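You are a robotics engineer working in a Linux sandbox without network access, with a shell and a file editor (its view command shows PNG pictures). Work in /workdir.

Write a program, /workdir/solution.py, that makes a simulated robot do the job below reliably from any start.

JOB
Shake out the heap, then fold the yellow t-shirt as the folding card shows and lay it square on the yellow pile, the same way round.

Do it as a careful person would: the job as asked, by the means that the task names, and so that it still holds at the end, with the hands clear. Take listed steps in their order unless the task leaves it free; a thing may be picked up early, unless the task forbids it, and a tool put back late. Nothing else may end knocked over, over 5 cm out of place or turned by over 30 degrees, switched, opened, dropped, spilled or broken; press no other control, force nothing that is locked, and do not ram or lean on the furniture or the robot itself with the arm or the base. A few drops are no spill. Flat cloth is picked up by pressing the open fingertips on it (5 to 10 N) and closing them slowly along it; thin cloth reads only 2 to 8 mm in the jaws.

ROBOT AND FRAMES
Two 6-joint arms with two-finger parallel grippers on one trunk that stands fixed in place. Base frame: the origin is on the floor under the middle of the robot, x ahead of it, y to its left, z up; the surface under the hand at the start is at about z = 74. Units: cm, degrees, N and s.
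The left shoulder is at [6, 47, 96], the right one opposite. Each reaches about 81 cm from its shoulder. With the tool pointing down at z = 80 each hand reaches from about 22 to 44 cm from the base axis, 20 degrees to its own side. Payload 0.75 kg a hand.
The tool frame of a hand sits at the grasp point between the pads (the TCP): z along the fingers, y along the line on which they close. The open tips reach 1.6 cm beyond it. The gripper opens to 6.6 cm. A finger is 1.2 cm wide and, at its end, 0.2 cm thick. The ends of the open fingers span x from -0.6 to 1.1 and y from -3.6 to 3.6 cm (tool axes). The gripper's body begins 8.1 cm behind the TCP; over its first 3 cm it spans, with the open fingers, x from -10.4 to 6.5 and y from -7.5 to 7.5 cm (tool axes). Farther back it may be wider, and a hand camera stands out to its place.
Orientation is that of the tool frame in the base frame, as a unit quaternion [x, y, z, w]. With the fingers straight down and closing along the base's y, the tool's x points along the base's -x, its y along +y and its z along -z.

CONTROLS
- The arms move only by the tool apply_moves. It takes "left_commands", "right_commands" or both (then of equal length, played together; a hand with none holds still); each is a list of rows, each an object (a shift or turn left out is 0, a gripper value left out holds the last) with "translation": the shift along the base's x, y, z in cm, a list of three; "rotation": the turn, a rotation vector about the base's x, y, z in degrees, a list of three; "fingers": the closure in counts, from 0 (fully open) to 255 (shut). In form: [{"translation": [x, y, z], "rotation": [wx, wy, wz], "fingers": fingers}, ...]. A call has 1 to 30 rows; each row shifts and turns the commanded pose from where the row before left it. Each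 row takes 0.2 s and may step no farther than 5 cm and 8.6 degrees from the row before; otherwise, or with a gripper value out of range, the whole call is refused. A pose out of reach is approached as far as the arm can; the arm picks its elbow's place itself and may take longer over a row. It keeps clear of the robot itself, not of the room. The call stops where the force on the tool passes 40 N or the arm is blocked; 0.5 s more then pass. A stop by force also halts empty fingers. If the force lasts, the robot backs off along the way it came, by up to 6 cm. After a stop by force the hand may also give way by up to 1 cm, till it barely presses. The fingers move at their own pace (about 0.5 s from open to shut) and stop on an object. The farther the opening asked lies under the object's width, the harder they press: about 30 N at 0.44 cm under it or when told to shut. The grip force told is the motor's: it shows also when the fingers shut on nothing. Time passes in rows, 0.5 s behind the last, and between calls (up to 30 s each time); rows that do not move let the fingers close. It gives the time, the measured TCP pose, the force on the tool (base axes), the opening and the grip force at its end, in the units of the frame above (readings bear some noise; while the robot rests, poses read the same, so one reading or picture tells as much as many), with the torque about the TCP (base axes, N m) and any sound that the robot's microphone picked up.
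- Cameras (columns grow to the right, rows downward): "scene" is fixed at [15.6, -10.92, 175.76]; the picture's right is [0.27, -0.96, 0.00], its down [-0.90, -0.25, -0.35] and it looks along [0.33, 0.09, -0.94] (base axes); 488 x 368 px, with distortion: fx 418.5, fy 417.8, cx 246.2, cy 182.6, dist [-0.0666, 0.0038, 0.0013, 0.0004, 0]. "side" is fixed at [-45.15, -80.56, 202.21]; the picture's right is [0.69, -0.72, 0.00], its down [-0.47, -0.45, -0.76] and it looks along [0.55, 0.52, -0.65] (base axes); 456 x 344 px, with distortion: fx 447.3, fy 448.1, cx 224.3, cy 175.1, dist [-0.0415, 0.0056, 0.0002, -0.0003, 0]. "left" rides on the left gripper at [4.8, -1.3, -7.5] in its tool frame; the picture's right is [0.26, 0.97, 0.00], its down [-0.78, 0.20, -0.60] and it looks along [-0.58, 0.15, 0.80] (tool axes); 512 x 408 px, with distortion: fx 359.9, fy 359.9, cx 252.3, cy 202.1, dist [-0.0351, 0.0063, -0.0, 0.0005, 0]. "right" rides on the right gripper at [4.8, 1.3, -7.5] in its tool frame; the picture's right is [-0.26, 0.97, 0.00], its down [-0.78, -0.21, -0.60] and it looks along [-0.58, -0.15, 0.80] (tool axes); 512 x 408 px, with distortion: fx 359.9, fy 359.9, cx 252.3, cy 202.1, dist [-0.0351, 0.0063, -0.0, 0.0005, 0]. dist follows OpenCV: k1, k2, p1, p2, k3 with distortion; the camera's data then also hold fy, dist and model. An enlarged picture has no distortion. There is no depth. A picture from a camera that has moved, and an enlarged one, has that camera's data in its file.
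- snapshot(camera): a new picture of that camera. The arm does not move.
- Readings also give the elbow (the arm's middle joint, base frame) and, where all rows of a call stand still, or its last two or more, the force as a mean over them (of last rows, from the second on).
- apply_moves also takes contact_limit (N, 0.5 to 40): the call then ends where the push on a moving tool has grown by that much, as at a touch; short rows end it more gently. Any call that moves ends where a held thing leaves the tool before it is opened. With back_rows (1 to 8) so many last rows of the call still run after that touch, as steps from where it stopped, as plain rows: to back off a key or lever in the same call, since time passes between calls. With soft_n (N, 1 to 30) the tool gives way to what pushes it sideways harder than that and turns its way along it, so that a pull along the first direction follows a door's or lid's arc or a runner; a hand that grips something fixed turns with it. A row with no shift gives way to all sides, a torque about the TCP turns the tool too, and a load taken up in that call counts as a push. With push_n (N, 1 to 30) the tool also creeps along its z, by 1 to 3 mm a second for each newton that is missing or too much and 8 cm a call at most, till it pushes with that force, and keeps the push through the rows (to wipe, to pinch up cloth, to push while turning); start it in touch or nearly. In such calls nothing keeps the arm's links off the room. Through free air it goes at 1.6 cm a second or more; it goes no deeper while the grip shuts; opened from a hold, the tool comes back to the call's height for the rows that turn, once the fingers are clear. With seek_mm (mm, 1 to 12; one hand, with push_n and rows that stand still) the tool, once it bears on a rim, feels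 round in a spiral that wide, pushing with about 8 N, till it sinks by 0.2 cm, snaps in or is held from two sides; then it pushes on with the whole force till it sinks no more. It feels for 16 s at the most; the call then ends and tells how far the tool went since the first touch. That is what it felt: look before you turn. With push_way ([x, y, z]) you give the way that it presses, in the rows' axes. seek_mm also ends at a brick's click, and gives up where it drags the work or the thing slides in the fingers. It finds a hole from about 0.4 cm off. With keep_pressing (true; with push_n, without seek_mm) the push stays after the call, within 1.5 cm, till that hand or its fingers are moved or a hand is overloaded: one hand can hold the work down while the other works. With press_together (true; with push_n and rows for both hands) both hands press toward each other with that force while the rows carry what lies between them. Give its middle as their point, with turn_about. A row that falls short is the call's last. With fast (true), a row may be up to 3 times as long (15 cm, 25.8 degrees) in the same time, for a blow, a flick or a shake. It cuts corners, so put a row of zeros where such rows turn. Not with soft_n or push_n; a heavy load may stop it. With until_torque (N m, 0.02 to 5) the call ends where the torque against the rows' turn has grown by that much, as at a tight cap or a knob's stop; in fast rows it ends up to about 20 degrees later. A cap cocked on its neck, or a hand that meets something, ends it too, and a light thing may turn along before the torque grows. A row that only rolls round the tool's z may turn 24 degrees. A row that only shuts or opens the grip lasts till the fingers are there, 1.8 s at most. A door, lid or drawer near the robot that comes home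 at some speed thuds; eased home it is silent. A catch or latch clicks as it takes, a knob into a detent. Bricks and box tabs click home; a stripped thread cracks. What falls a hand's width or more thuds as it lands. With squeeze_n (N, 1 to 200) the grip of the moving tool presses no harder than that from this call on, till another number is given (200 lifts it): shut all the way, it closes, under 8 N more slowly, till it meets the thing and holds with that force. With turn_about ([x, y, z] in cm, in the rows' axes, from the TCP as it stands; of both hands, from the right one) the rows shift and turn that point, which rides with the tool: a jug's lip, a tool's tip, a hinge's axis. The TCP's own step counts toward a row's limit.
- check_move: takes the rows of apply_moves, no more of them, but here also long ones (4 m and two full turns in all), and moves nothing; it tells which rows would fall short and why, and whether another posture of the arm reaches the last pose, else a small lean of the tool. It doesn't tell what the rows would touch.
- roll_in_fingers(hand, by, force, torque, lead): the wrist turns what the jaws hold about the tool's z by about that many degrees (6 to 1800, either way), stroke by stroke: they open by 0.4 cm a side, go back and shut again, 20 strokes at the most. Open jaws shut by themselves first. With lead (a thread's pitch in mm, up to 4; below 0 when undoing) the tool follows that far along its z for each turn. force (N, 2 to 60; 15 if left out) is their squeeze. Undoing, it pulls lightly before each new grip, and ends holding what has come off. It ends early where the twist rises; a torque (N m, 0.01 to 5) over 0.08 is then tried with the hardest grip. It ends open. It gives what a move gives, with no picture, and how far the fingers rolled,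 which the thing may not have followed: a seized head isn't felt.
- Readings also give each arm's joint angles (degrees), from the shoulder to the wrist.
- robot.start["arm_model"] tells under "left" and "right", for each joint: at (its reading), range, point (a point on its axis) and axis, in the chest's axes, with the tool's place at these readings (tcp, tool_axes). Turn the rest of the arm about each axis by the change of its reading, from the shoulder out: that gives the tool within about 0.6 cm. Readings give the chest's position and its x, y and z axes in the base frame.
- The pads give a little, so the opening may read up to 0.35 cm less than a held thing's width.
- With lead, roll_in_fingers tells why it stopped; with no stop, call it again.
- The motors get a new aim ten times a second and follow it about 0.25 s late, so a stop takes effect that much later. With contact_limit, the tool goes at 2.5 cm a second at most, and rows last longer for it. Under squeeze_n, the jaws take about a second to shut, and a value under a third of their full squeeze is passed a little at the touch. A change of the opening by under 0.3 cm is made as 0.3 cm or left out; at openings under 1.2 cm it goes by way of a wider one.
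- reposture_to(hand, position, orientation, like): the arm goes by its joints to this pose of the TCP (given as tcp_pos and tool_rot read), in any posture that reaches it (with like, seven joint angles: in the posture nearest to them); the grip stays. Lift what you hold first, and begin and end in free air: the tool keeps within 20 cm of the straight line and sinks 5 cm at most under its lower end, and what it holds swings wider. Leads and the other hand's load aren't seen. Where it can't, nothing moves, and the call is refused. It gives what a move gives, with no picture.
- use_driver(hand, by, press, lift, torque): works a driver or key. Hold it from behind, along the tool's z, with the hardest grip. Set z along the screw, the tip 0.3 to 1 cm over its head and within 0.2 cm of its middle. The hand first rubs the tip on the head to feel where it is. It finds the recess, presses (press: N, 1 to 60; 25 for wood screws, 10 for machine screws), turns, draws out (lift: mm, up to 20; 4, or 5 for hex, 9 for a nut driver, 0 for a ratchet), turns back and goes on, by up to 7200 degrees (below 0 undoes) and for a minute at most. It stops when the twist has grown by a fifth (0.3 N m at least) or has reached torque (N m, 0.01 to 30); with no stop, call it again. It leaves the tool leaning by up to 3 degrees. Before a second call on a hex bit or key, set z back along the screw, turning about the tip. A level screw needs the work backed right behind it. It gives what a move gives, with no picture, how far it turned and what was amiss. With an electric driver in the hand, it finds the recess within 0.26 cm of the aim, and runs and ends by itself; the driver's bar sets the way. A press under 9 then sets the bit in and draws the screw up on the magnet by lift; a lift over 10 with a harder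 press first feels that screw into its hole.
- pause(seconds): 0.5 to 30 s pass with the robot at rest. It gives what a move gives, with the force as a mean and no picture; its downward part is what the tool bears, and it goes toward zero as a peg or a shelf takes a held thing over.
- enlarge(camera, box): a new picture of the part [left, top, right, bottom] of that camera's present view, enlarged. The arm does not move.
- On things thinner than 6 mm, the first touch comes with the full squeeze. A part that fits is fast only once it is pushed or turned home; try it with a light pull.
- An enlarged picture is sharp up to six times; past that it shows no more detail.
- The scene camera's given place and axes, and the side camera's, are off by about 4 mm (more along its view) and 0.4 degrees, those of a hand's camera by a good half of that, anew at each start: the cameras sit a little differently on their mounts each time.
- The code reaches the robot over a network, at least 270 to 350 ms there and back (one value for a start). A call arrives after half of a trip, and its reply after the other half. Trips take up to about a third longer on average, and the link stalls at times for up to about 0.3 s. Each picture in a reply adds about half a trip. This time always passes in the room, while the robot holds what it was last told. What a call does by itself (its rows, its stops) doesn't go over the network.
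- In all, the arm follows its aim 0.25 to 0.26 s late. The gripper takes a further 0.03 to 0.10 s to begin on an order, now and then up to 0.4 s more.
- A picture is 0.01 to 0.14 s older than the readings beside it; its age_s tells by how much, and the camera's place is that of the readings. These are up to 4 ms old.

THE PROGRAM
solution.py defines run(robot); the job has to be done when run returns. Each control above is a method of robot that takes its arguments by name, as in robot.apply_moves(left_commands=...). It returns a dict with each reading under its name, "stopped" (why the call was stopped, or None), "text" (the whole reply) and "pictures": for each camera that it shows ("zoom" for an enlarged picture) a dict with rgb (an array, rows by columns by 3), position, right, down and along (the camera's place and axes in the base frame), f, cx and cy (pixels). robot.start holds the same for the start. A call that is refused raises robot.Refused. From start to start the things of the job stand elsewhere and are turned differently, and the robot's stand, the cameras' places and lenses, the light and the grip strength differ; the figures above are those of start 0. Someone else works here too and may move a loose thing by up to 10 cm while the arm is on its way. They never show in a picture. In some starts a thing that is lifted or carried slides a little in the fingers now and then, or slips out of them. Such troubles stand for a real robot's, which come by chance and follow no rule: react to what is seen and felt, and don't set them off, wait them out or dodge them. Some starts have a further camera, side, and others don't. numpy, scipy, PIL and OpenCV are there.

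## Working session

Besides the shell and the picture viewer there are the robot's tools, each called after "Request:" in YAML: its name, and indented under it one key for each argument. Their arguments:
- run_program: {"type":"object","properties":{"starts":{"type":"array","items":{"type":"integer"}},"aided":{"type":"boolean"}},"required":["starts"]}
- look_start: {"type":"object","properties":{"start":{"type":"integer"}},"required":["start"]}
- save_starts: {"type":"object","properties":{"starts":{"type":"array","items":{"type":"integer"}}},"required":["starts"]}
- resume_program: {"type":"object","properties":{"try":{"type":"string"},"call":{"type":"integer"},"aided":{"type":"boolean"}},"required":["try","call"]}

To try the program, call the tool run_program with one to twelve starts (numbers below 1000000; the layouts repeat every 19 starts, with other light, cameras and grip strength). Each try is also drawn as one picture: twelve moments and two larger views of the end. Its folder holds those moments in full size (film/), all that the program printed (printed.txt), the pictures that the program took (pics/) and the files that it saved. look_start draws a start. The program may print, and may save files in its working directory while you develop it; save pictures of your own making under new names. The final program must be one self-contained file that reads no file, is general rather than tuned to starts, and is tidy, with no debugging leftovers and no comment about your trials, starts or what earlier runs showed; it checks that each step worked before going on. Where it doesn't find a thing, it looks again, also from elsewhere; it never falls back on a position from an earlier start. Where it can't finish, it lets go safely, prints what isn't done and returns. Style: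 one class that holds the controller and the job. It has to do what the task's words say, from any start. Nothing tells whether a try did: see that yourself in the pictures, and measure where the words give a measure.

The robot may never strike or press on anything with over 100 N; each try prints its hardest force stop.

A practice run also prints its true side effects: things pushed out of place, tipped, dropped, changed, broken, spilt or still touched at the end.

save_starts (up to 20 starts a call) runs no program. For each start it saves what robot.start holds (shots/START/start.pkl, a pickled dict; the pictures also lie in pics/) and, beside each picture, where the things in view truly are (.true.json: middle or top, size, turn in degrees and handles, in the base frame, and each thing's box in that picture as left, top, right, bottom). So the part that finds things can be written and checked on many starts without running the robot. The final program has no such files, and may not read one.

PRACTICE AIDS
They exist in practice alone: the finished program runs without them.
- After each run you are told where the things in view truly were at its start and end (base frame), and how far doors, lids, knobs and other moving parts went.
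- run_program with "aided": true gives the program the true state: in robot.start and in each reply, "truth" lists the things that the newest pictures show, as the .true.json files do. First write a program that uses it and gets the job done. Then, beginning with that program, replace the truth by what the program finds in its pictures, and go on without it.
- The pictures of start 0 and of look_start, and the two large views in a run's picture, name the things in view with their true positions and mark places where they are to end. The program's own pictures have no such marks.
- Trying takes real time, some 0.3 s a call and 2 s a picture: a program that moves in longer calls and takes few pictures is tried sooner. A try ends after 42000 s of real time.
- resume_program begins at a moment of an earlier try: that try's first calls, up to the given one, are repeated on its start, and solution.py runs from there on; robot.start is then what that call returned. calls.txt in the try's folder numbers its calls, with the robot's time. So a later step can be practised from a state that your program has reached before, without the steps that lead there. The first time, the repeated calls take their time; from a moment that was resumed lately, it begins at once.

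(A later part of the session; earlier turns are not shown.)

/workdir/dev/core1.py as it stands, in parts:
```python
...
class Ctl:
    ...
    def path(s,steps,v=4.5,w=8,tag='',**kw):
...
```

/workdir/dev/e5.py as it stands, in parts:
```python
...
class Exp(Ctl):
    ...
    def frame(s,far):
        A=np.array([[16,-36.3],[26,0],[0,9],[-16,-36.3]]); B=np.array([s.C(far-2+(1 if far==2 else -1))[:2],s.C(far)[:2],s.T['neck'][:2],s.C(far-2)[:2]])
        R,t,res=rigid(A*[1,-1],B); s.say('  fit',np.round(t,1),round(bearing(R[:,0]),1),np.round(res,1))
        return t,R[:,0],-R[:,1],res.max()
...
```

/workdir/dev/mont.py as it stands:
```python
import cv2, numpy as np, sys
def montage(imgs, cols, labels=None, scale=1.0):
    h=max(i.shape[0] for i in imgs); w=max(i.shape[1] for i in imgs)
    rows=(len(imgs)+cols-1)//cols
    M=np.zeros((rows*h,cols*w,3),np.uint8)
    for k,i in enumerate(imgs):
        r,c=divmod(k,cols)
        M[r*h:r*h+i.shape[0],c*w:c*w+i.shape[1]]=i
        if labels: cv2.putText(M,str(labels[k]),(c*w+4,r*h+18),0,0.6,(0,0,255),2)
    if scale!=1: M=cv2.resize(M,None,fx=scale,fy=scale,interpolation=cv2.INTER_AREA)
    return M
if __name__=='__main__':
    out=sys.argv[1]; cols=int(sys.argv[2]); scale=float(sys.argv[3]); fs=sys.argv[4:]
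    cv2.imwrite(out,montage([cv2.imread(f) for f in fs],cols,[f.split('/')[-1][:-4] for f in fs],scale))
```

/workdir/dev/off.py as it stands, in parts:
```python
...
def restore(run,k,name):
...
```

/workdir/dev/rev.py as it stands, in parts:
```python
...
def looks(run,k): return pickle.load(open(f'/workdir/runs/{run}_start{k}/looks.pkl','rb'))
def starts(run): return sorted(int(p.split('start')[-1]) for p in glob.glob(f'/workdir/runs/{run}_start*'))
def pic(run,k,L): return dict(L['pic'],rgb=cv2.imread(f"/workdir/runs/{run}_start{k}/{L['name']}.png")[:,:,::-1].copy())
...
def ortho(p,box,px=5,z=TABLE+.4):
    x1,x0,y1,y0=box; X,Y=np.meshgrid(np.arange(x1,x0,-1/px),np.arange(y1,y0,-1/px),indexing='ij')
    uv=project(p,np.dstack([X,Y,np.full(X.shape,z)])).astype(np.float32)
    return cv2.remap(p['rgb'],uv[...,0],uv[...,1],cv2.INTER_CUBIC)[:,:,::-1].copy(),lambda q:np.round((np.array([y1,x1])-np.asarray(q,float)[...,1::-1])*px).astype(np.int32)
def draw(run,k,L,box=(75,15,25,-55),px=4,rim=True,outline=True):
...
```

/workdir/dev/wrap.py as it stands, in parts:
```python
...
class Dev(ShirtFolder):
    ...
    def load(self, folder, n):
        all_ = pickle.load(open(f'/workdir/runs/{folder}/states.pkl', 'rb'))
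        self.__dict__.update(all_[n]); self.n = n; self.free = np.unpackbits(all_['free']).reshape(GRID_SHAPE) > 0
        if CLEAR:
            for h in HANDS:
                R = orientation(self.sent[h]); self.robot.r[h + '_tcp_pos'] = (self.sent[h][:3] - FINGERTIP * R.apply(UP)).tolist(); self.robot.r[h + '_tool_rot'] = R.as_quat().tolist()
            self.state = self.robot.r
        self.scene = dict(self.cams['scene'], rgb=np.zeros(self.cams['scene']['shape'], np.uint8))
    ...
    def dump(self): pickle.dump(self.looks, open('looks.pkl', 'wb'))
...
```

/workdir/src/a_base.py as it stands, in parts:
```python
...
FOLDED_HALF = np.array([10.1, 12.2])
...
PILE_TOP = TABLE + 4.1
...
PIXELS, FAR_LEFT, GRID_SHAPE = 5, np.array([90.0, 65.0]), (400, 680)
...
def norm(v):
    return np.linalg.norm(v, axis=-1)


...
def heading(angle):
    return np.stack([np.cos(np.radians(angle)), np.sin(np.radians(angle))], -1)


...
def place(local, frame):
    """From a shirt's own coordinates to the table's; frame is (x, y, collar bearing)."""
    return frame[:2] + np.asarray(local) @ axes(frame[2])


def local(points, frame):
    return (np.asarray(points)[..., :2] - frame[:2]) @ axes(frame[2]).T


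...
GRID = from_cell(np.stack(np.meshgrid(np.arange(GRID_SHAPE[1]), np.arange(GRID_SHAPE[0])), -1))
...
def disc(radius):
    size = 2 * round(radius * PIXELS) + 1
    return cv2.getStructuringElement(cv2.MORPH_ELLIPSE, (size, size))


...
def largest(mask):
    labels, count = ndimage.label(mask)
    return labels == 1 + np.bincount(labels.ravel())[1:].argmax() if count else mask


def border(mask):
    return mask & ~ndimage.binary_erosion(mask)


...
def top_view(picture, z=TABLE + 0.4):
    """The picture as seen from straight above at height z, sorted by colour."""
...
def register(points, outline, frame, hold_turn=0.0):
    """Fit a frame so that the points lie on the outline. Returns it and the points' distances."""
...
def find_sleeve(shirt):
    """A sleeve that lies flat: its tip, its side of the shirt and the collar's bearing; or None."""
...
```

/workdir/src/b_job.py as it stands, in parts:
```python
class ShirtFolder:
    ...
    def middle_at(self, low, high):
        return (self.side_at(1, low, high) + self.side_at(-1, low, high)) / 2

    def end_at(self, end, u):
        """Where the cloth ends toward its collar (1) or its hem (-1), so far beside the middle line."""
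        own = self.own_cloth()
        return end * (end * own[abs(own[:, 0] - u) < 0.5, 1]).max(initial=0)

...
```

```bash
cd /workdir; cat dev/wrap.py; cat dev/v3.py; cat dev/_e.py; cat dev/off.py
```

```text
# ================================================================ development only
import re, copy, os, time, pickle, traceback, functools
class TimeUp(Exception): pass
LOG = open('log.txt', 'w', buffering=1)
def say(*a): print(*a, file=LOG)
CLEAR = 'mock' in os.getcwd()
_expect = expect
def expect(condition, complaint):
    if not condition: say('!! EXPECT', complaint)
    if not (SOFT and any(w in complaint for w in SOFT)): _expect(condition, complaint)
def r1(v): return np.round(np.asarray(v, float), 1).tolist()

class Dev(ShirtFolder):
    def __init__(self, robot):
        self.t0, self.n, self.nv, self.phase, self.T, self.looks = time.time(), 0, 0, 'start', None, []
        self.states, self.memo = {}, {}
        self.cams = {c: dict({k: v for k, v in p.items() if k != 'rgb'}, shape=p['rgb'].shape) for c, p in robot.start['pictures'].items() if c in ('scene', 'side')}
        robot.start['pictures'].setdefault('scene', dict(position=[15, -11, 176]))
        super().__init__(robot)
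    def call(self, control, **kw):
        if time.time() - self.t0 > WALL: raise TimeUp()
        r = super().call(control, **kw); self.n += 1
        if control not in ('snapshot', 'enlarge') and self.phase != 'calibrate':
            n = len(kw.get('left_commands') or kw.get('right_commands') or [])
            say(f"[{self.n}] {self.phase} {n}r{' push' if 'push_n' in kw else ''} wall {time.time()-self.t0:.0f} t {r['time_s']}", r['stopped'] or '', ' | '.join(l for l in r['text'].splitlines() if l.strip() and not re.match(r'(time_s|left_|right_|chest)', l))[:300] if not r['stopped'] else '')
            if CLEAR and len(self.held) == 2: say('      clear', round(clearance(*(bulk(h, self.reading(h)) for h in HANDS)), 1))
            for h in HANDS:
                if h + '_commands' in kw:
                    say('    ', h[0], r1(self.where(h)), 'err', r1((self.reading(h) - self.sent[h])[:3]), 'F', r[h + '_contact_force'], 'w', r[h + '_gripper_width'], 'q', np.round(r[h + '_joint angles']).astype(int).tolist())
        for t in r.get('truth') or []:
            if t['name'] == 'yellow t-shirt': self.T = t
        if r.get('truth'): self.truth = r['truth']
        self.keep()
        return r
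    KEEP = ('errors', 'aim', 'sent', 'held', 'edge', 'right_limit', 'frame', 'pile', 'pile_was', 'pile_top', 'cams', 'T', 'memo')
    def keep(self):
        self.states[self.n] = copy.deepcopy({k: getattr(self, k, None) for k in self.KEEP})
        if self.free is not None: self.states['free'] = np.packbits(self.free)
        pickle.dump(self.states, open('states.pkl', 'wb'))
    def load(self, folder, n):
        all_ = pickle.load(open(f'/workdir/runs/{folder}/states.pkl', 'rb'))
        self.__dict__.update(all_[n]); self.n = n; self.free = np.unpackbits(all_['free']).reshape(GRID_SHAPE) > 0
        if CLEAR:
            for h in HANDS:
                R = orientation(self.sent[h]); self.robot.r[h + '_tcp_pos'] = (self.sent[h][:3] - FINGERTIP * R.apply(UP)).tolist(); self.robot.r[h + '_tool_rot'] = R.as_quat().tolist()
            self.state = self.robot.r
        self.scene = dict(self.cams['scene'], rgb=np.zeros(self.cams['scene']['shape'], np.uint8))
    def hand_pic(self, tag, hand):
        cv2.imwrite(f'z_{tag}_{hand}.png', self.snapshot(hand)['rgb'][:, :, ::-1])
    def look(self):
        super().look()
        self.nv += 1; self.lookname = f'v{self.nv:02d}_{self.phase}'
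        if self.T: say('  look', self.lookname, self.n, 'T', self.T['own_corners'], 'neck', self.T['neck'], 'open', self.T['lies_open'], 'top', self.T['top_z'], 'pile', None if self.pile is None else r1(self.pile))
        else: say('  look', self.lookname, self.n, 'pile', None if self.pile is None else r1(self.pile))
        self.looks.append(dict(name=self.lookname, call=self.n, T=self.T, truth=getattr(self, 'truth', None), rim=self.rim.astype(np.float32), frame=None if self.frame is None else self.frame.copy(), pile=self.pile, held={h: self.where(h) for h in self.held}, grips=[],
                               pic={k: v for k, v in self.scene.items() if k != 'rgb'}))
        cv2.imwrite(self.lookname + '.png', self.scene['rgb'][:, :, ::-1])
        self.dump(); self.keep()
    def dump(self): pickle.dump(self.looks, open('looks.pkl', 'wb'))
    flips, MINFLIPS = 0, 0
    def choose_frame(self):
        r = super().choose_frame(); say('  plan', r1(self.frame), r1(r)); return r
    def spread_out(self): self.flips = 0; super().spread_out()
    def lies_ready(self):
        self.flips += 1
        ok = super().lies_ready(); self.looks[-1]['frame'] = self.misfit[1].copy(); self.dump()
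        say('  ready', ok, 'flip', self.flips, 'area', int(self.shirt.sum() / 25), 'purple', r1((self.view.purple & shrink(self.shirt, 2)).sum() / 25), 'misfit', r1(self.misfit[0]), r1(self.misfit[1]), 'truth', r1(local(self.T['own_corners'], self.misfit[1])) if self.T else '')
        return ok and (self.flips >= self.MINFLIPS or time.time() - self.t0 > 3700)
    def side_line(self, side):
        e = super().side_line(side); say('  line', side, r1(e[0]), r1(e[1]), {h: r1(local(self.where(h), self.frame)) for h in self.held}); return e
    def ends(self):
        e = super().ends(); say('  ends', r1(e), 'sides', r1([self.side_at(s, e[0] + 3, e[1] - 4) for s in (-1, 1)])); return e
    def note(self, tag):
        p = np.mean([self.where(h)[:3] for h in self.held], 0)
        if tag == 'down': say('  down gap', r1(self.gap()), {h: r1(local(self.where(h), self.frame)) for h in HANDS}, 'frame', r1(self.frame), 'misfit', r1(self.misfit[0]))
        elif tag == 'hung': self.closeup(f'hung{self.n}', p[:2], 32, p[2] - 20, ('side',)); self.look(); say('  hung', {h: r1(self.where(h)[:3]) for h in HANDS}, self.T and self.T['own_corners'])
        else:
            say('  at', tag, {h: r1(np.r_[local(self.where(h), self.pile), self.where(h)[2]]) for h in HANDS}, [self.width(h) for h in HANDS])
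            self.closeup(f'{tag}{self.n}', p[:2] if tag == 'hang' else self.pile, 22, p[2] - 10 if tag == 'hang' else PILE_TOP, ('scene', 'side'))
    def draw_strip(self, needed):
        h = super().draw_strip(needed); say('  needed', r1(needed), 'height', r1(h)); return h
    def pinch(self, grips, *a):
        say('  pinch', {h: r1(g.pose) for h, g in grips.items()}, [r1(g.opening) for g in grips.values()]); self.looks[-1]['grips'] += [(g.pose + g.opening / 2 * g.sweep, g.opening) for g in grips.values()]; self.dump()
        super().pinch(grips, *a)
        say('  widths', [self.width(h) for h in grips], {h: r1(self.where(h)[:2] - g.pose[:2]) for h, g in grips.items()}, 'gap', r1(self.gap()))
    def calibrate(self):
        super().calibrate(); say('  errors', r1(np.degrees(self.errors[:10])), r1(self.errors[10:13]), r1(np.degrees(self.errors[13:])), 'edge', self.edge, 'right', self.right_limit)
    def pusher(self, *a):
        p = super().pusher(*a)
        if p: say('  push', r1(a), p[0], r1(p[1][0]))
        return p
    def closeup(self, tag, centre, half=20, z=TABLE, cams=('scene',)):
        for cam in cams:
            if cam not in self.cams: continue
            ref = self.cams[cam]
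            uv = project(ref, [at(np.asarray(centre)[:2] + (i * half, j * half), z) for i, j in ((1, 0), (-1, 0), (0, 1), (0, -1))]); H, W = ref['shape'][:2]
            lo = np.clip(uv.min(0), 0, [W - 8, H - 8]); hi = np.clip(uv.max(0), lo + 8, [W, H])
            p = self.call('enlarge', camera=cam, box=[int(lo[0]), int(lo[1]), int(hi[0]), int(hi[1])])['pictures']['zoom']
            cv2.imwrite(f'z_{tag}_{cam}.png', p['rgb'][:, :, ::-1]); pickle.dump({k: v for k, v in p.items() if k != 'rgb'}, open(f'z_{tag}_{cam}.pkl', 'wb'))

def phase(name):
    inner = getattr(Dev, name)
    @functools.wraps(inner)
    def wrapped(self, *a, **k):
        outer, self.phase = self.phase, name
        say('==', name, 'call', self.n, 'wall', round(time.time() - self.t0), 't', self.state['time_s'])
        try:
            result = inner(self, *a, **k)
            if name in AFTER: AFTER[name](self)
            return result
        finally: self.phase = outer
    setattr(Dev, name, wrapped)
def shirt_closeup(tag, half): return lambda s: s.closeup(f'{tag}{s.n}', GRID[s.shirt].mean(0), half, cams=('scene',))
def pile_closeup(tag): return lambda s: (s.closeup(f'{tag}{s.n}', s.pile, 20, PILE_TOP, ('scene', 'side')), s.look(), say('  TRUTH', [{k: t[k] for k in t if k != 'box'} for t in getattr(s, 'truth', None) or [] if 'yellow' in t['name']]))
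AFTER = {'lay_face_down': shirt_closeup('near', 28), 'fold_far_side': shirt_closeup('far', 28), 'fold_hem': shirt_closeup('hem', 20), 'stack': pile_closeup('stack')}
_find_sleeve = find_sleeve
def find_sleeve(shirt):
    t = time.process_time(); s = _find_sleeve(shirt); say('  sleeve', s and (r1(s.tip), s.side, s.collar), round(time.process_time() - t, 2)); return s
_match = match
def match(view, outline, ways, guess):
    f = _match(view, outline, ways, guess); say('  match', r1(guess), '->', r1(f)); return f
for _n in ('survey', 'calibrate', 'take_loose_corner', 'hang_and_trail', 'hang_and_drape', 'spread_out', 'turn_over', 'lay_face_down', 'fold_far_side', 'make_room', 'fold_hem', 'fetch_pile', 'stack', 'return_pile', 'give_up_grip'):
    phase(_n)

def run(robot):
    start = int(os.getcwd().split('start')[-1]) if 'start' in os.getcwd() else 0
    d = Dev(robot); var = variant(start); d.__dict__.update(var); say('variant', var)
    try: main(d)
    except TimeUp: say('!! TIME UP')
    except RuntimeError as e: say('!! FAILED', e)
    except Exception: say('!! ' + traceback.format_exc())
    say('== end', 'call', d.n, 'wall', round(time.time() - d.t0), 't', d.state['time_s'])

WALL = 6600
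SOFT = ('did not fold',)
STARTS = [19, 29, 33, 34, 37, 23, 30, 25, 26, 31, 24, 21]
def variant(start):
    i = STARTS.index(start) if start in STARTS else 0
    return dict(HEMBITE=[(2.6, 4.2), (3.1, 5.0)][i % 2], SHORT=[4.7, 4.1][i // 2 % 2])
def pat(d):
    for u in (8, -8):
        p = place((u, -9.8), d.pile); hand = 'left'
        pose = within_reach(hand, np.r_[p, PILE_TOP + 6, 0, 0, d.pile[2]])
        d.move({hand: pose + 8 * RISE, 'opening': 2.5, 'speed': 10}, {}, {hand: pose})
        d.press(6, {hand: d.aim[hand] + d.lag(hand) - 1.5 * RISE}, {'rows': 7})
        d.move(d.raised([hand], 10))
    d.park('left'); pile_closeup('pat')(d)
def main(d):
    for attempt in range(3):
        try:
            if not attempt: d.survey()
            d.shake_out(); d.lay_face_down(); d.fold_far_side(); d.make_room(); d.fold_hem(); d.fetch_pile(); d.stack(); pat(d); d.return_pile()
            break
        except RuntimeError as e:
            say('!! AGAIN', e)
            if time.time() - d.t0 > 4300: return d.look()
            d.give_up_grip()
    pile_closeup('end')(d)
import re
def sub(path, old, new):
    s = open(path).read(); assert s.count(old) == 1, (s.count(old), old); open(path, 'w').write(s.replace(old, new))
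def between(path, start, end, new):
    s = open(path).read(); assert s.count(start) == 1, (s.count(start), start); i = s.index(start); j = s.index(end, i + 1)
    open(path, 'w').write(s[:i] + new + s[j:])
A, B, W = '/workdir/src/a_base.py', '/workdir/src/b_job.py', '/workdir/dev/wrap.py'
"""Offline: rebuild the controller's state at a saved look. f=restore(run,k,name)"""
import sys; sys.path.insert(0,'/workdir/dev')
from rev import *
exec(open('/workdir/src/b_job.py').read())
def restore(run,k,name):
    L=[L for L in looks(run,k) if re.search(name,L['name'])][0] if isinstance(name,str) else name
    st=pickle.load(open(f'/workdir/shots/{k if k<38 else k%19}/start.pkl','rb'))
    class R: start=st
    f=ShirtFolder(R); all_=pickle.load(open(f'/workdir/runs/{run}_start{k}/states.pkl','rb'))
    f.__dict__.update(all_[L['call']]); f.free=np.unpackbits(all_['free']).reshape(GRID_SHAPE)>0
    sc=pic(run,k,L); f.snapshot=lambda c: sc
    f.look(); f.L=L; f.all=all_
    return f
```

```bash
cd /workdir; cat dev/rev.py; ls runs | sed 's/_start.*//' | sort | uniq -c | tail -22 | tr '\n' ' '; ls runs/*/v*hang_and_drape.png | sed 's/_start.*//' | sort | uniq -c; cat tmp/pb.py; cat dev/mock2.py
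```

```text
"""Review helpers: python dev/rev.py RUN pattern [starts...] -> tmp/a.png"""
import sys,pickle,glob,os,re; sys.path.insert(0,'/workdir/dev')
from mont import montage
exec(open('/workdir/src/a_base.py').read())
def looks(run,k): return pickle.load(open(f'/workdir/runs/{run}_start{k}/looks.pkl','rb'))
def starts(run): return sorted(int(p.split('start')[-1]) for p in glob.glob(f'/workdir/runs/{run}_start*'))
def pic(run,k,L): return dict(L['pic'],rgb=cv2.imread(f"/workdir/runs/{run}_start{k}/{L['name']}.png")[:,:,::-1].copy())
def zpic(path): return dict(pickle.load(open(path[:-4]+'.pkl','rb')),rgb=cv2.imread(path)[:,:,::-1].copy())
def ortho(p,box,px=5,z=TABLE+.4):
    x1,x0,y1,y0=box; X,Y=np.meshgrid(np.arange(x1,x0,-1/px),np.arange(y1,y0,-1/px),indexing='ij')
    uv=project(p,np.dstack([X,Y,np.full(X.shape,z)])).astype(np.float32)
    return cv2.remap(p['rgb'],uv[...,0],uv[...,1],cv2.INTER_CUBIC)[:,:,::-1].copy(),lambda q:np.round((np.array([y1,x1])-np.asarray(q,float)[...,1::-1])*px).astype(np.int32)
def draw(run,k,L,box=(75,15,25,-55),px=4,rim=True,outline=True):
    o,c=ortho(pic(run,k,L),box,px)
    if rim:
        for q in c(L['rim'])[::2]:
            if 0<=q[0]<o.shape[1] and 0<=q[1]<o.shape[0]: o[q[1],q[0]]=(255,0,0)
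    if outline and L['frame'] is not None and re.search('lay_face|fold|turn_over',L['name']):
        lo=-10.1 if re.search('fold|turn',L['name']) else -99; hi=10.1 if re.search('far|hem',L['name']) else 99
        cv2.polylines(o,[c(place(np.clip(OUTLINE,(lo,-99),(hi,99)),L['frame']))],True,(0,255,0),1)
    if L['T']:
        for p,col in zip(L['T']['own_corners'],[(0,160,0),(0,90,0),(255,255,0),(0,120,255)]): cv2.circle(o,tuple(c(p).tolist()),4,col,1)
    for g,op in L['grips']: cv2.line(o,*(tuple(c(g[:2]+s*op/2*heading(g[5]+90)).tolist()) for s in(1,-1)),(0,0,255),2)
    for g in L['held'].values(): cv2.drawMarker(o,tuple(c(g).tolist()),(255,255,255),cv2.MARKER_CROSS,8)
    return o
if __name__=='__main__':
    run,pat=sys.argv[1:3]; ks=[int(a) for a in sys.argv[3:]] or starts(run); ims=[];lab=[]
    for k in ks:
        for L in looks(run,k):
            if re.search(pat,L['name']): ims.append(draw(run,k,L,px=float(os.environ.get('PX',4)))); lab.append(f"{k} {L['name'][:3]} {L['name'][4:][-9:]}")
    cv2.imwrite('/workdir/tmp/a.png',montage(ims,int(os.environ.get('COLS',6)),lab,1)); print(len(ims))
      1 020       1 021       1 022       1 023       1 024       1 025       1 026       1 027       1 028       1 029       1 030       1 031       1 032       1 033       1 034       1 035       1 036       1 037       1 038      12 039      12 040      12 041      30 runs/012
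     15 runs/013
     18 runs/039
     22 runs/040
     40 runs/041
import sys,json; sys.path.insert(0,'/workdir/dev')
from rev import *
E=[]
for k in range(0,38):
    s=pickle.load(open(f'shots/{k}/start.pkl','rb')); f=find_folded(top_view(s['pictures']['scene'],PILE_TOP))
    T=json.load(open(glob.glob(f'shots/{k}/pics/*scene.true.json')[0])); T=T if isinstance(T,list) else T['things']
    t=[t for t in T if t['name']=='folded yellow t-shirt' and t['centre'][2]>76]; lo=[t for t in T if t['name']=='folded yellow t-shirt' and t['centre'][2]<76]
    if f is None or not t: print(k,'none',f); continue
    t=t[0]; c=t['centre']; a=[v for kk,v in t.items() if 'turn' in kk or 'yaw' in kk][0]
    tf=np.r_[c[:2],a+90]; e=np.r_[local(f,tf),wrap(f[2]-tf[2],90)]; E.append(e); print(k,np.round(f,1),np.round(e,1),lo and (np.round(local(lo[0]['centre'],tf),1),lo[0]['yaw']-a))
print(np.mean(E,0),np.std(E,0))
"""Dry run with drawn cloth: catches plain errors in the motion code."""
import sys,os,pickle,numpy as np,cv2
sys.path.insert(0,'/workdir/dev'); from mock import Mock; from geo import load_pic
k=int(sys.argv[1]); d=f'/workdir/tmp/mock/start{k}'; os.makedirs(d,exist_ok=True); os.chdir(d)
sys.path.insert(0,'/workdir'); import solution as S
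class M(Mock):
    def __init__(s,k):
        super().__init__(k); s.base=load_pic(f'/workdir/runs/008_start{k}/pics/002_scene.png'); s.r['text']=''; s.r['stopped']=None
    def snapshot(s,camera): return {'pictures':{camera:s.base if camera=='scene' else s.start['pictures'][camera]},'stopped':None,'text':''}
m=M(k)
def fill(poly):
    im=np.zeros(S.GRID_SHAPE,np.uint8); cv2.fillPoly(im,[S.to_cell(poly).round().astype(np.int32)],1); return im>0
look0=S.ShirtFolder.look; st={'far':0,'hem':0}
def look(f):
    keep=f.pile; look0(f); ph=f.phase; poly=None
    if keep is not None: f.pile=keep
    if ph=='hang_and_trail':
        r=f.where('right')[:2]; poly=r+np.array([(5,0),(8,30),(0,48),(-8,30),(-5,0)])
    elif ph=='hang_and_drape':
        l=f.where('left')[:2]; poly=l+(S.OUTLINE-(19,-28))@S.axes(312)
    elif ph=='spread_out': poly=S.place(S.OUTLINE,f.frame)
    elif ph=='turn_over': poly=S.place(np.maximum(S.OUTLINE,(-10.1,-99)),f.frame); f.view.purple[:]=False
    elif ph=='fold_far_side': poly=S.place(np.clip(S.OUTLINE,(-10.1,-99),(10.1,99)),f.frame)
    elif ph=='fold_hem':
        if f.held and f.aim['left'][2]>84: poly=S.place(np.clip(S.OUTLINE,(-10.1,-20),(10.1,99))-(0,18),f.frame); f.view.yellow[:]=False
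        else: poly=S.place(np.clip(S.OUTLINE,(-10.1,-12),(10.1,99)),f.frame)
    elif ph in('make_room','fetch_pile','return_pile','stack'): f.shirt,f.rim=st['shirt']
    if poly is not None: f.shirt=fill(poly); f.rim=S.GRID[S.border(f.shirt)]; st['shirt']=f.shirt,f.rim
S.ShirtFolder.look=look
S.ShirtFolder.width=lambda f,h: max(f.state[h+'_gripper_width'],.6)
S.run(m)
```

```bash
cd /workdir; cat > tmp/dr.py <<'EOF'
import sys; sys.path.insert(0,'/workdir/dev')
from off import *
out=[]
for run in ('039','040','041'):
    for k in starts(run):
        for L in looks(run,k):
            if 'hang_and_drape' in L['name']:
                try: f=restore(run,k,L)
                except Exception as e: print(run,k,e); continue
                out.append(dict(run=run,k=k,name=L['name'],shirt=np.packbits(f.shirt),T=L['T'],held=L['held'],edge=f.edge,sleeve=find_sleeve(f.shirt),L=L))
pickle.dump(out,open('/workdir/tmp/drapes.pkl','wb')); print(len(out))
EOF
time python tmp/dr.py
```

```text
80
real	0m18.107s
user	0m16.346s
sys	0m0.581s
```

```bash
cd /workdir; cat > tmp/dr2.py <<'EOF'
import sys; sys.path.insert(0,'/workdir/dev')
from rev import *
D=pickle.load(open('/workdir/tmp/drapes.pkl','rb'))
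def corners_of(shirt):
    filled = cv2.filter2D(shirt.astype(np.float32), -1, disc(4) / disc(4).sum())
    filled[~border(shirt)] = 1
    return GRID[(filled < 0.38) & (filled == ndimage.minimum_filter(filled, 5 * PIXELS))]
def hem_free(shirt):
    x, y = GRID[shirt].T
    return np.ptp(y[abs(x - x.max() + 6) < 0.3])
ims=[];lab=[]
for d in D:
    s=np.unpackbits(d['shirt']).reshape(GRID_SHAPE)>0
    o=draw(d['run'],d['k'],d['L'],box=(75,15,25,-55),px=2.4,rim=False); c=lambda q:tuple(np.round((np.array([25,75])-np.asarray(q,float)[1::-1])*2.4).astype(int).tolist())
    cs=corners_of(s); 
    for q in cs: cv2.circle(o,c(q),2,(255,0,255),-1)
    ok=cs[cs[:,0]>d['edge']+15.5]
    if d['sleeve']: cv2.drawMarker(o,c(d['sleeve'].tip),(255,0,0),cv2.MARKER_TILTED_CROSS,12,2)
    elif len(ok): cv2.drawMarker(o,c(ok[ok[:,1].argmin()]),(0,0,0),cv2.MARKER_TILTED_CROSS,12,2)
    ims.append(o); lab.append(f"{d['run'][1:]}/{d['k']}{d['name'][:3]} w{hem_free(s):.0f} "+(f"{d['sleeve'].side} {d['sleeve'].collar:.0f}" if d['sleeve'] else ''))
cv2.imwrite('/workdir/tmp/a.png',montage(ims,10,lab,1))
EOF
time python tmp/dr2.py
```

```text
real	0m2.944s
user	0m2.632s
sys	0m0.081s
```

View /workdir/tmp/a.png

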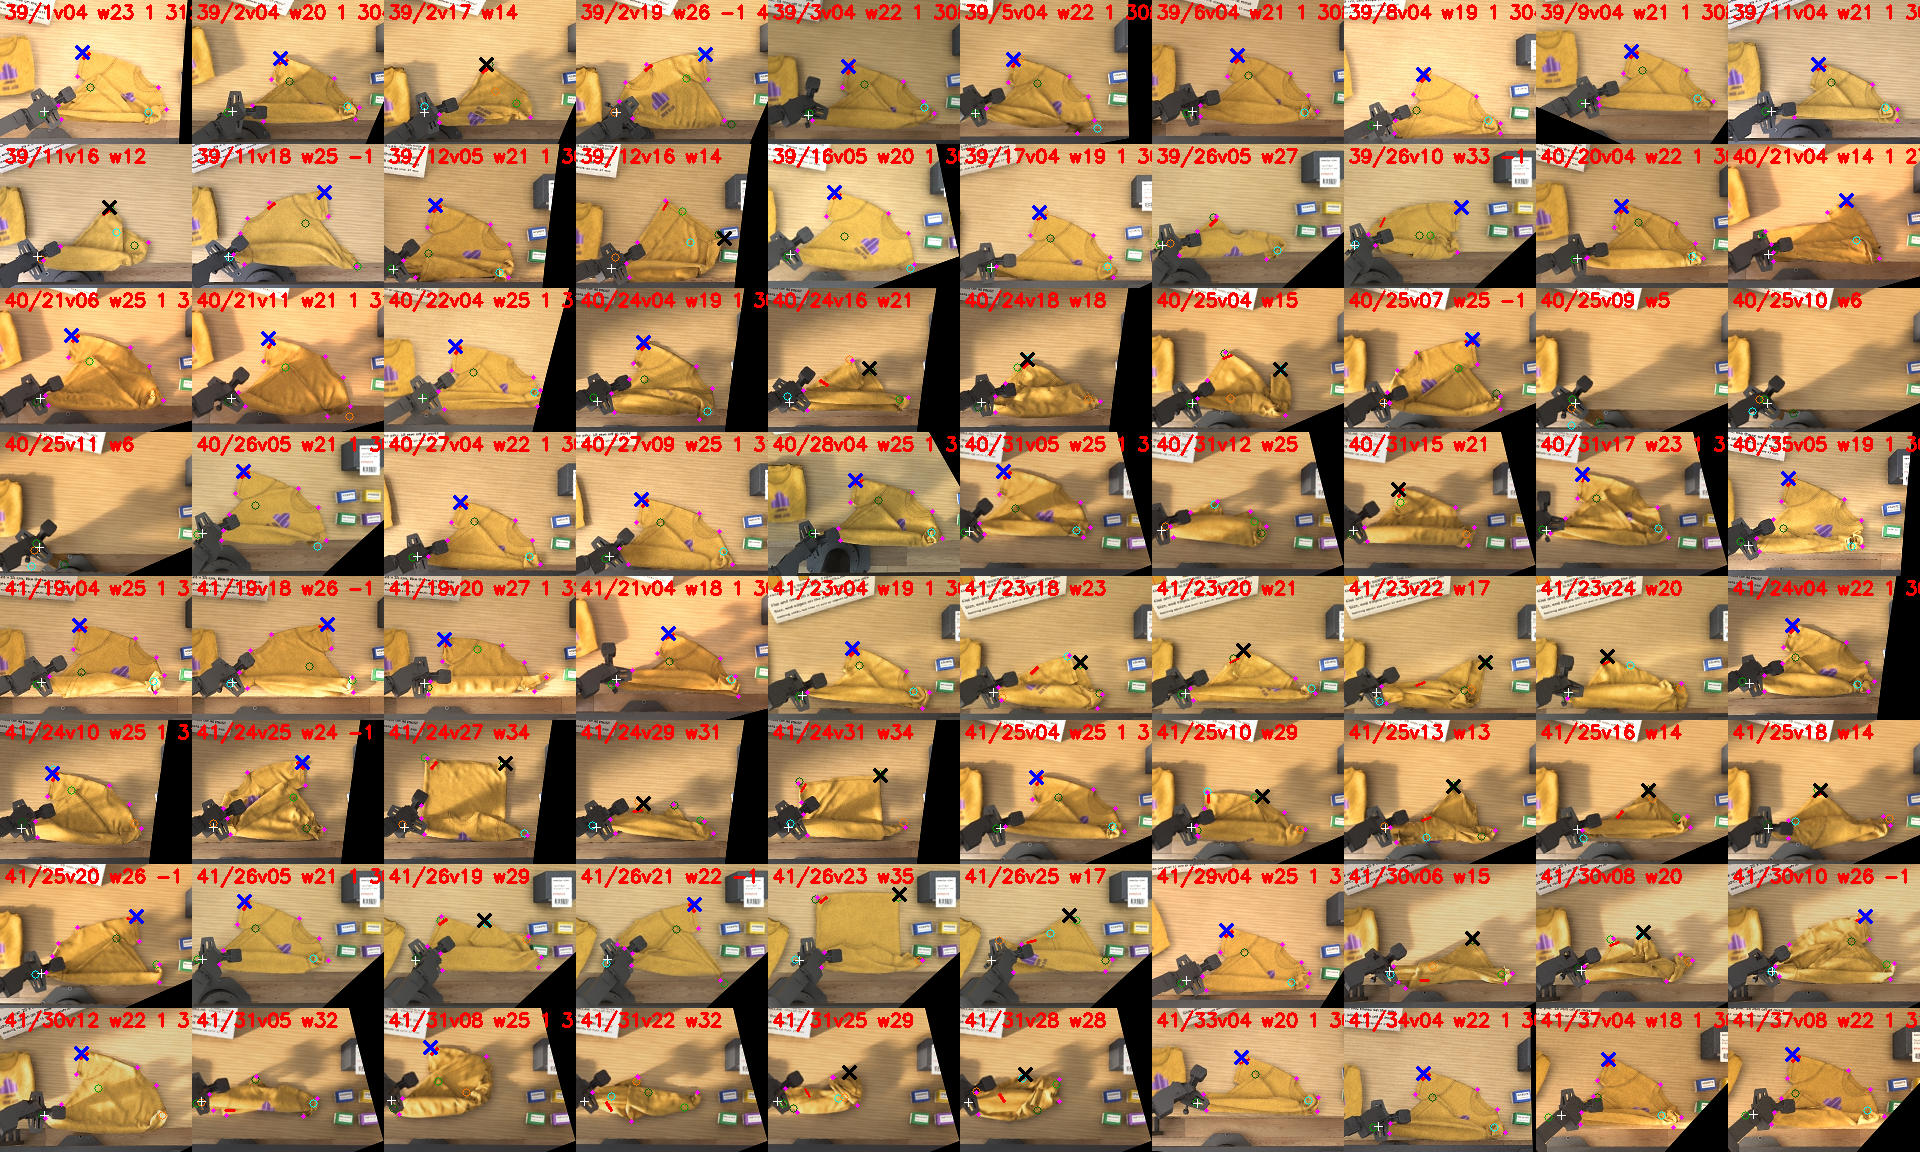

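```bash
cd /workdir; cat > tmp/hm.py <<'EOF'
import sys; sys.path.insert(0,'/workdir/dev')
from off import *
ims=[];lab=[]
for run in ('039','040','041'):
    for k in starts(run):
        LL=looks(run,k)
        for i,L in enumerate(LL):
            if 'fold_hem' in L['name'] and len(L['held'])==2:
                f0=restore(run,k,LL[i-1]); f=restore(run,k,L)
                fr=f.frame.copy(); f0.frame=fr
                own=local(f0.rim,fr); outline=own[own[:,1]>-6]
                middle=f0.middle_at(-2,7); sh=(f0.end_at(1,middle-8.6)+f0.end_at(1,middle+8.6))/2
                needed=(max(39.3,f.edge+11.3),-11.5)-place((middle,sh),fr)
                guess=fr+np.r_[needed,0]
                # start from the visible end
                u,v=local(f.rim,guess).T
                best=None
                for shift in (-6,-3,0,3,6):
                    g=guess+np.r_[shift*heading(guess[2]),0]; u,v=local(f.rim,g).T
                    pts=f.rim[(v>-2)&(abs(u)<16)]
                    if len(pts)<60: continue
                    r,dist=register(pts,outline,g,20)
                    sc=(dist<0.5).sum()
                    if best is None or sc>best[0]: best=(sc,r,len(pts))
                o=draw(run,k,L,box=(62,18,25,-35),px=6,outline=False); c=lambda q:np.round((np.array([25,62])-np.asarray(q,float)[...,1::-1])*6).astype(int)
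                if best:
                    for q in c(place(outline,best[1]))[::3]: cv2.circle(o,tuple(q.tolist()),0,(0,200,0),2)
                    print(run,k,'needed',needed.round(1),'dev',(best[1]-guess).round(1),best[0],best[2],'edge',f.edge)
                ims.append(o); lab.append(f'{run} {k}')
cv2.imwrite('/workdir/tmp/a.png',montage(ims,5,lab,1))
EOF
time python tmp/hm.py
```

```text
039 2 needed [-1.1 30.1] dev [-1.2 -1.2  2.2] 261 292 edge 25.25
039 6 needed [-0.2 29.1] dev [-0.6 -2.   3.7] 265 300 edge 25.75
039 9 needed [-1.1 33.7] dev [-1.9 -2.1  1.7] 255 262 edge 29.5
039 11 needed [-3.2 30.9] dev [-2.2 -1.8  3.1] 188 219 edge 25.5
039 12 needed [-1.4 20.6] dev [-0.1 -1.7  2.9] 255 269 edge 19.75
039 16 needed [-1.7 26.5] dev [-0.6 -0.8  1.7] 251 302 edge 25.75
039 17 needed [-1.2 28.7] dev [-0.6 -0.4  0. ] 267 288 edge 20.25
040 22 needed [ 2.3 28. ] dev [-0.9 -3.1 -2.3] 199 275 edge 26.0
040 27 needed [ 3.6 27.8] dev [ 1.1 -3.3 -5.1] 245 265 edge 20.25
041 21 needed [ 2.7 28.6] dev [ 3.  -1.5 -3.5] 160 221 edge 26.25
041 23 needed [ 1.9 27.2] dev [-4.1 -1.8 -8.9] 199 244 edge 20.25
041 26 needed [-5. 17.] dev [ 0.5 -1.9  5.5] 263 299 edge 30.25
041 29 needed [-0.3 27.1] dev [ 0.1 -1.5  0.5] 262 263 edge 21.0
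041 30 needed [ 1.3 31.4] dev [ 0.1 -0.3  0.3] 234 272 edge 25.25
041 33 needed [-2.4 29.8] dev [-4.3 -2.4 -3.4] 254 263 edge 30.25
041 34 needed [-0.4 26.2] dev [0.1 0.  0.6] 255 272 edge 20.5
041 37 needed [ 0.  21.6] dev [-0.3 -1.5 -1.7] 254 259 edge 25.25
real	0m9.442s
user	0m8.323s
sys	0m0.429s
```

View /workdir/tmp/a.png

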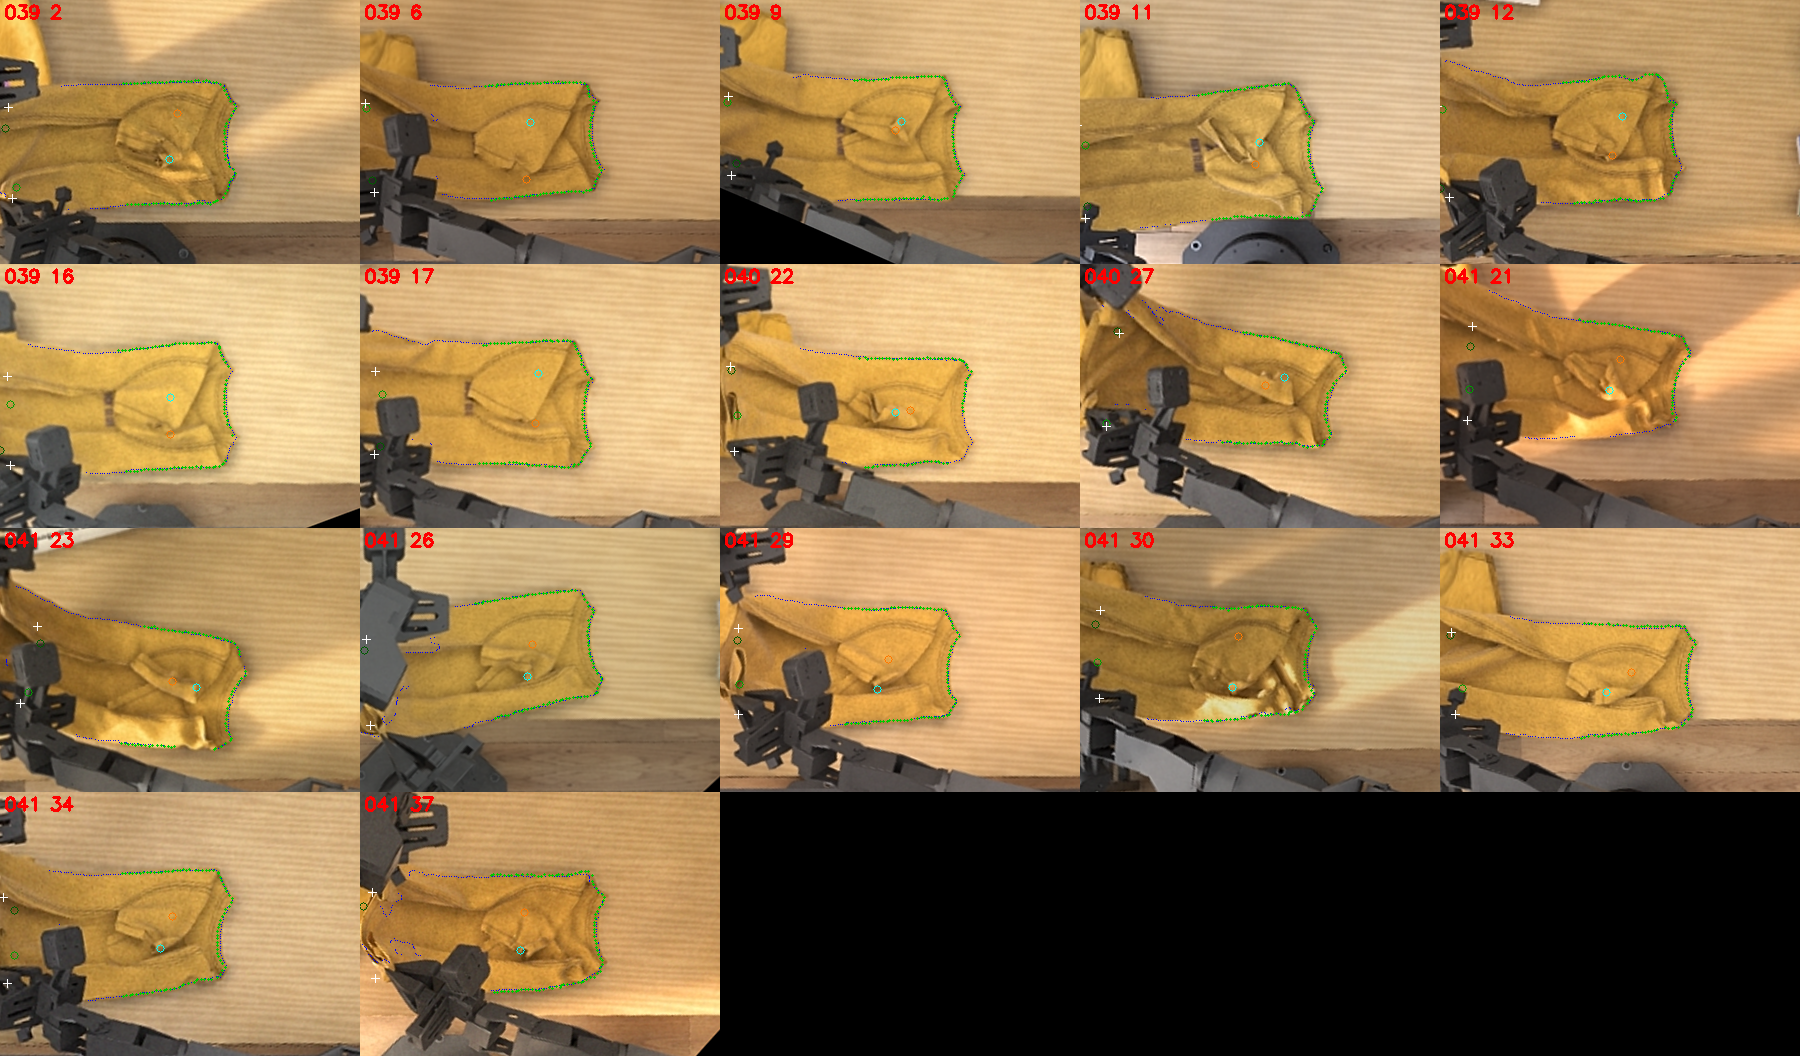

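```bash
cd /workdir; cat > tmp/hm2.py <<'EOF'
import sys; sys.path.insert(0,'/workdir/dev')
from off import *
R=[]
for run in ('039','040','041'):
    for k in starts(run):
        LL=looks(run,k)
        for i,L in enumerate(LL):
            if 'fold_hem' in L['name'] and len(L['held'])==2:
                f0=restore(run,k,LL[i-1]); f=restore(run,k,L)
                fr=f.frame.copy(); f0.frame=fr
                own=local(f0.rim,fr); outline=own[own[:,1]>-6]
                middle=f0.middle_at(-2,7); sh=(f0.end_at(1,middle-8.6)+f0.end_at(1,middle+8.6))/2
                c0=place((middle,sh),fr); h0=place((f0.middle_at(-33,-28),-33),fr)
                needed=(max(39.3,f.edge+11.3),-11.5)-c0
                guess=fr+np.r_[needed,0]
                u,v=local(f.rim,guess).T
                g=guess.copy()
                for _ in range(2):
                    u,v=local(f.rim,g).T
                    g,dist=register(f.rim[(v>-2)&(abs(u)<17)],outline,g,20)
                c1=place((middle,sh),g); h1=np.mean([p[:3] for p in L['held'].values()],0)
                print(run,k,'hem0',h0.round(1),'hem1',h1.round(1),'col0',c0.round(1),'col1',c1.round(1),'target',(c0+needed).round(1),'turn',fr[2].round(0),g[2].round(0),np.round(np.median(dist),2))
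                R.append((h0[0]-c0[0],h1[0]-c0[0],1,c1[0]-c0[0]))
R=np.array(R); w=np.linalg.lstsq(R[:,:3],R[:,3],rcond=None)[0]; print(w,(R[:,:3]@w-R[:,3]).round(1))
EOF
time python tmp/hm2.py
```

```text
039 2 hem0 [39.3  2.4] hem1 [36.6 23.3 92.8] col0 [ 40.4 -41.6] col1 [ 38.6 -12.8] target [ 39.3 -11.5] turn -90.0 -88.0 0.14
039 6 hem0 [41.9  3.8] hem1 [37.4 23.4 92.8] col0 [ 39.5 -40.6] col1 [ 39.5 -13.7] target [ 39.3 -11.5] turn -90.0 -86.0 0.09
039 9 hem0 [41.1 -1.6] hem1 [39.4 23.4 92.6] col0 [ 41.9 -45.2] col1 [ 39.4 -13.6] target [ 40.8 -11.5] turn -90.0 -88.0 0.12
039 11 hem0 [39.1  2. ] hem1 [33.4 24.8 90.8] col0 [ 42.5 -42.4] col1 [ 37.8 -13.3] target [ 39.3 -11.5] turn -87.0 -83.0 0.13
039 12 hem0 [39.7 11.9] hem1 [36.7 24.4 90.7] col0 [ 40.7 -32.1] col1 [ 39.8 -13.4] target [ 39.3 -11.5] turn -87.0 -85.0 0.14
039 16 hem0 [39.3  6.7] hem1 [36.  23.5 92.7] col0 [ 41. -38.] col1 [ 39.  -12.5] target [ 39.3 -11.5] turn -87.0 -85.0 0.09
039 17 hem0 [40.1  3.9] hem1 [37.3 22.6 93.4] col0 [ 40.5 -40.2] col1 [ 38.7 -12. ] target [ 39.3 -11.5] turn -91.0 -91.0 0.13
040 22 hem0 [34.6  3.7] hem1 [37.9 23.  92.2] col0 [ 37.  -39.5] col1 [ 38. -15.] target [ 39.3 -11.5] turn -84.0 -86.0 0.22
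040 27 hem0 [39.6  2.2] hem1 [42.8 19.6 92.7] col0 [ 35.7 -39.3] col1 [ 39.6 -15. ] target [ 39.3 -11.5] turn -95.0 -101.0 0.11
041 21 hem0 [39.8  2.6] hem1 [43.9 20.1 94.3] col0 [ 36.6 -40.1] col1 [ 41.5 -12.8] target [ 39.3 -11.5] turn -93.0 -99.0 0.3
041 23 hem0 [36.3  5.2] hem1 [39.3 20.2 92.3] col0 [ 37.4 -38.7] col1 [ 33.4 -13.4] target [ 39.3 -11.5] turn -92.0 -101.0 0.13
041 26 hem0 [42.9 16.1] hem1 [36.4 23.7 92. ] col0 [ 46.5 -28.5] col1 [ 43.1 -13.4] target [ 41.6 -11.5] turn -86.0 -81.0 0.11
041 29 hem0 [38.4  5.7] hem1 [38.2 22.  93.3] col0 [ 39.6 -38.6] col1 [ 39.4 -13. ] target [ 39.3 -11.5] turn -90.0 -90.0 0.15
041 30 hem0 [39.2 -0.1] hem1 [41.  21.7 92.8] col0 [ 38.  -42.9] col1 [ 39.5 -12. ] target [ 39.3 -11.5] turn -94.0 -94.0 0.12
041 33 hem0 [41.1  1. ] hem1 [37.8 22.8 90.6] col0 [ 44.  -41.3] col1 [ 36.7 -14.1] target [ 41.6 -11.5] turn -88.0 -91.0 0.16
041 34 hem0 [37.8  5.8] hem1 [37.4 24.2 90.6] col0 [ 39.7 -37.7] col1 [ 39.6 -11.7] target [ 39.3 -11.5] turn -88.0 -86.0 0.1
041 37 hem0 [37.7 10.1] hem1 [38.1 22.8 91.5] col0 [ 39.3 -33.1] col1 [ 38.8 -13.1] target [ 39.3 -11.5] turn -88.0 -89.0 0.2
[ 0.47984237  0.32107584 -0.11429793] [-0.1  0.4  1.2  0.  -0.9 -0.6  0.4 -2.   0.1 -1.1  4.  -1.7 -1.  -0.
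  3.8 -1.7 -0.8]
real	0m8.481s
user	0m7.499s
sys	0m0.423s
```

```bash
cd /workdir; cat > tmp/fc.py <<'EOF'
import sys; sys.path.insert(0,'/workdir/dev')
from off import *
ims=[];lab=[]
for run in ('039','040','041'):
    for k in starts(run):
        LL=looks(run,k)
        for i,L in enumerate(LL):
            if L['name'].endswith('_stack') and not LL[i+1:i+2] or L['name'].endswith('_stack') and not LL[i+1]['name'].endswith('_stack'):
                prev=[M for M in LL[:i] if not M['name'].endswith('_stack')][-1]
                pile=prev['pile']; p=pic(run,k,L)
                t=[t for t in L['truth'] if t['name']=='folded yellow t-shirt']
                z=PILE_TOP+2
                box=(pile[0]+22,pile[0]-22,pile[1]+22,pile[1]-22)
                o,c=ortho(p,box,8,z)
                cv2.polylines(o,[c(place(np.array([(1,1),(1,-1),(-1,-1),(-1,1)])*FOLDED_HALF,pile))],True,(0,255,0),1)
                v=top_view(p,z); pr=v.purple&(norm(GRID-pile[:2])<16)
                big=largest(pr); 
                print(run,k,L['name'],pile.round(1),[(x['centre'],x['yaw']) for x in t][-1:], 'print',big.sum()/25,pr.sum()/25,local(GRID[big].mean(0),pile).round(1) if big.any() else None,'top',L['T']['top_z'])
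                ims.append(o); lab.append(f'{run} {k}')
cv2.imwrite('/workdir/tmp/a.png',montage(ims,5,lab,1))
EOF
time python tmp/fc.py
```

```text
039 6 v16_stack [35.3 26.1 -6. ] [] print 0.0 0.0 None top 82.5
039 9 v17_stack [39.6 23.6 -4. ] [] print 26.72 26.72 [-0.4 -3.4] top 80.1
039 16 v15_stack [38.2 24.4 -6.5] [] print 0.0 0.0 None top 82.6
039 17 v13_stack [37.2 23.8 -6.5] [] print 0.0 0.0 None top 82.6
040 22 v23_stack [37.5 22.8  3.5] [] print 25.48 25.48 [-0.1 -3.4] top 79.3
040 27 v27_stack [38.2 24.  -4. ] [([39.2, 24.2, 75.0], -92.0)] print 26.04 26.04 [-0.3 -3.4] top 79.4
041 21 v15_stack [36.8 24.6  5. ] [] print 25.36 25.36 [ 1.  -2.5] top 82.2
041 29 v16_stack [40.8 21.6 -1.5] [] print 28.24 28.24 [ 2.8 -3.3] top 82.2
041 30 v23_stack [37.7 24.   6.5] [] print 18.52 18.52 [ 0.9 -4.5] top 84.7
041 33 v18_stack [41.2 23.1 -7. ] [] print 26.52 26.52 [-0.8 -3.3] top 79.0
041 34 v15_stack [39.2 23.  -3.5] [] print 26.36 26.36 [-0.4 -3.1] top 81.7
041 37 v23_stack [ 43.9  25.8 -29. ] [] print 28.64 28.64 [-0.3 -3.2] top 83.1
real	0m1.942s
user	0m1.890s
sys	0m0.186s
```

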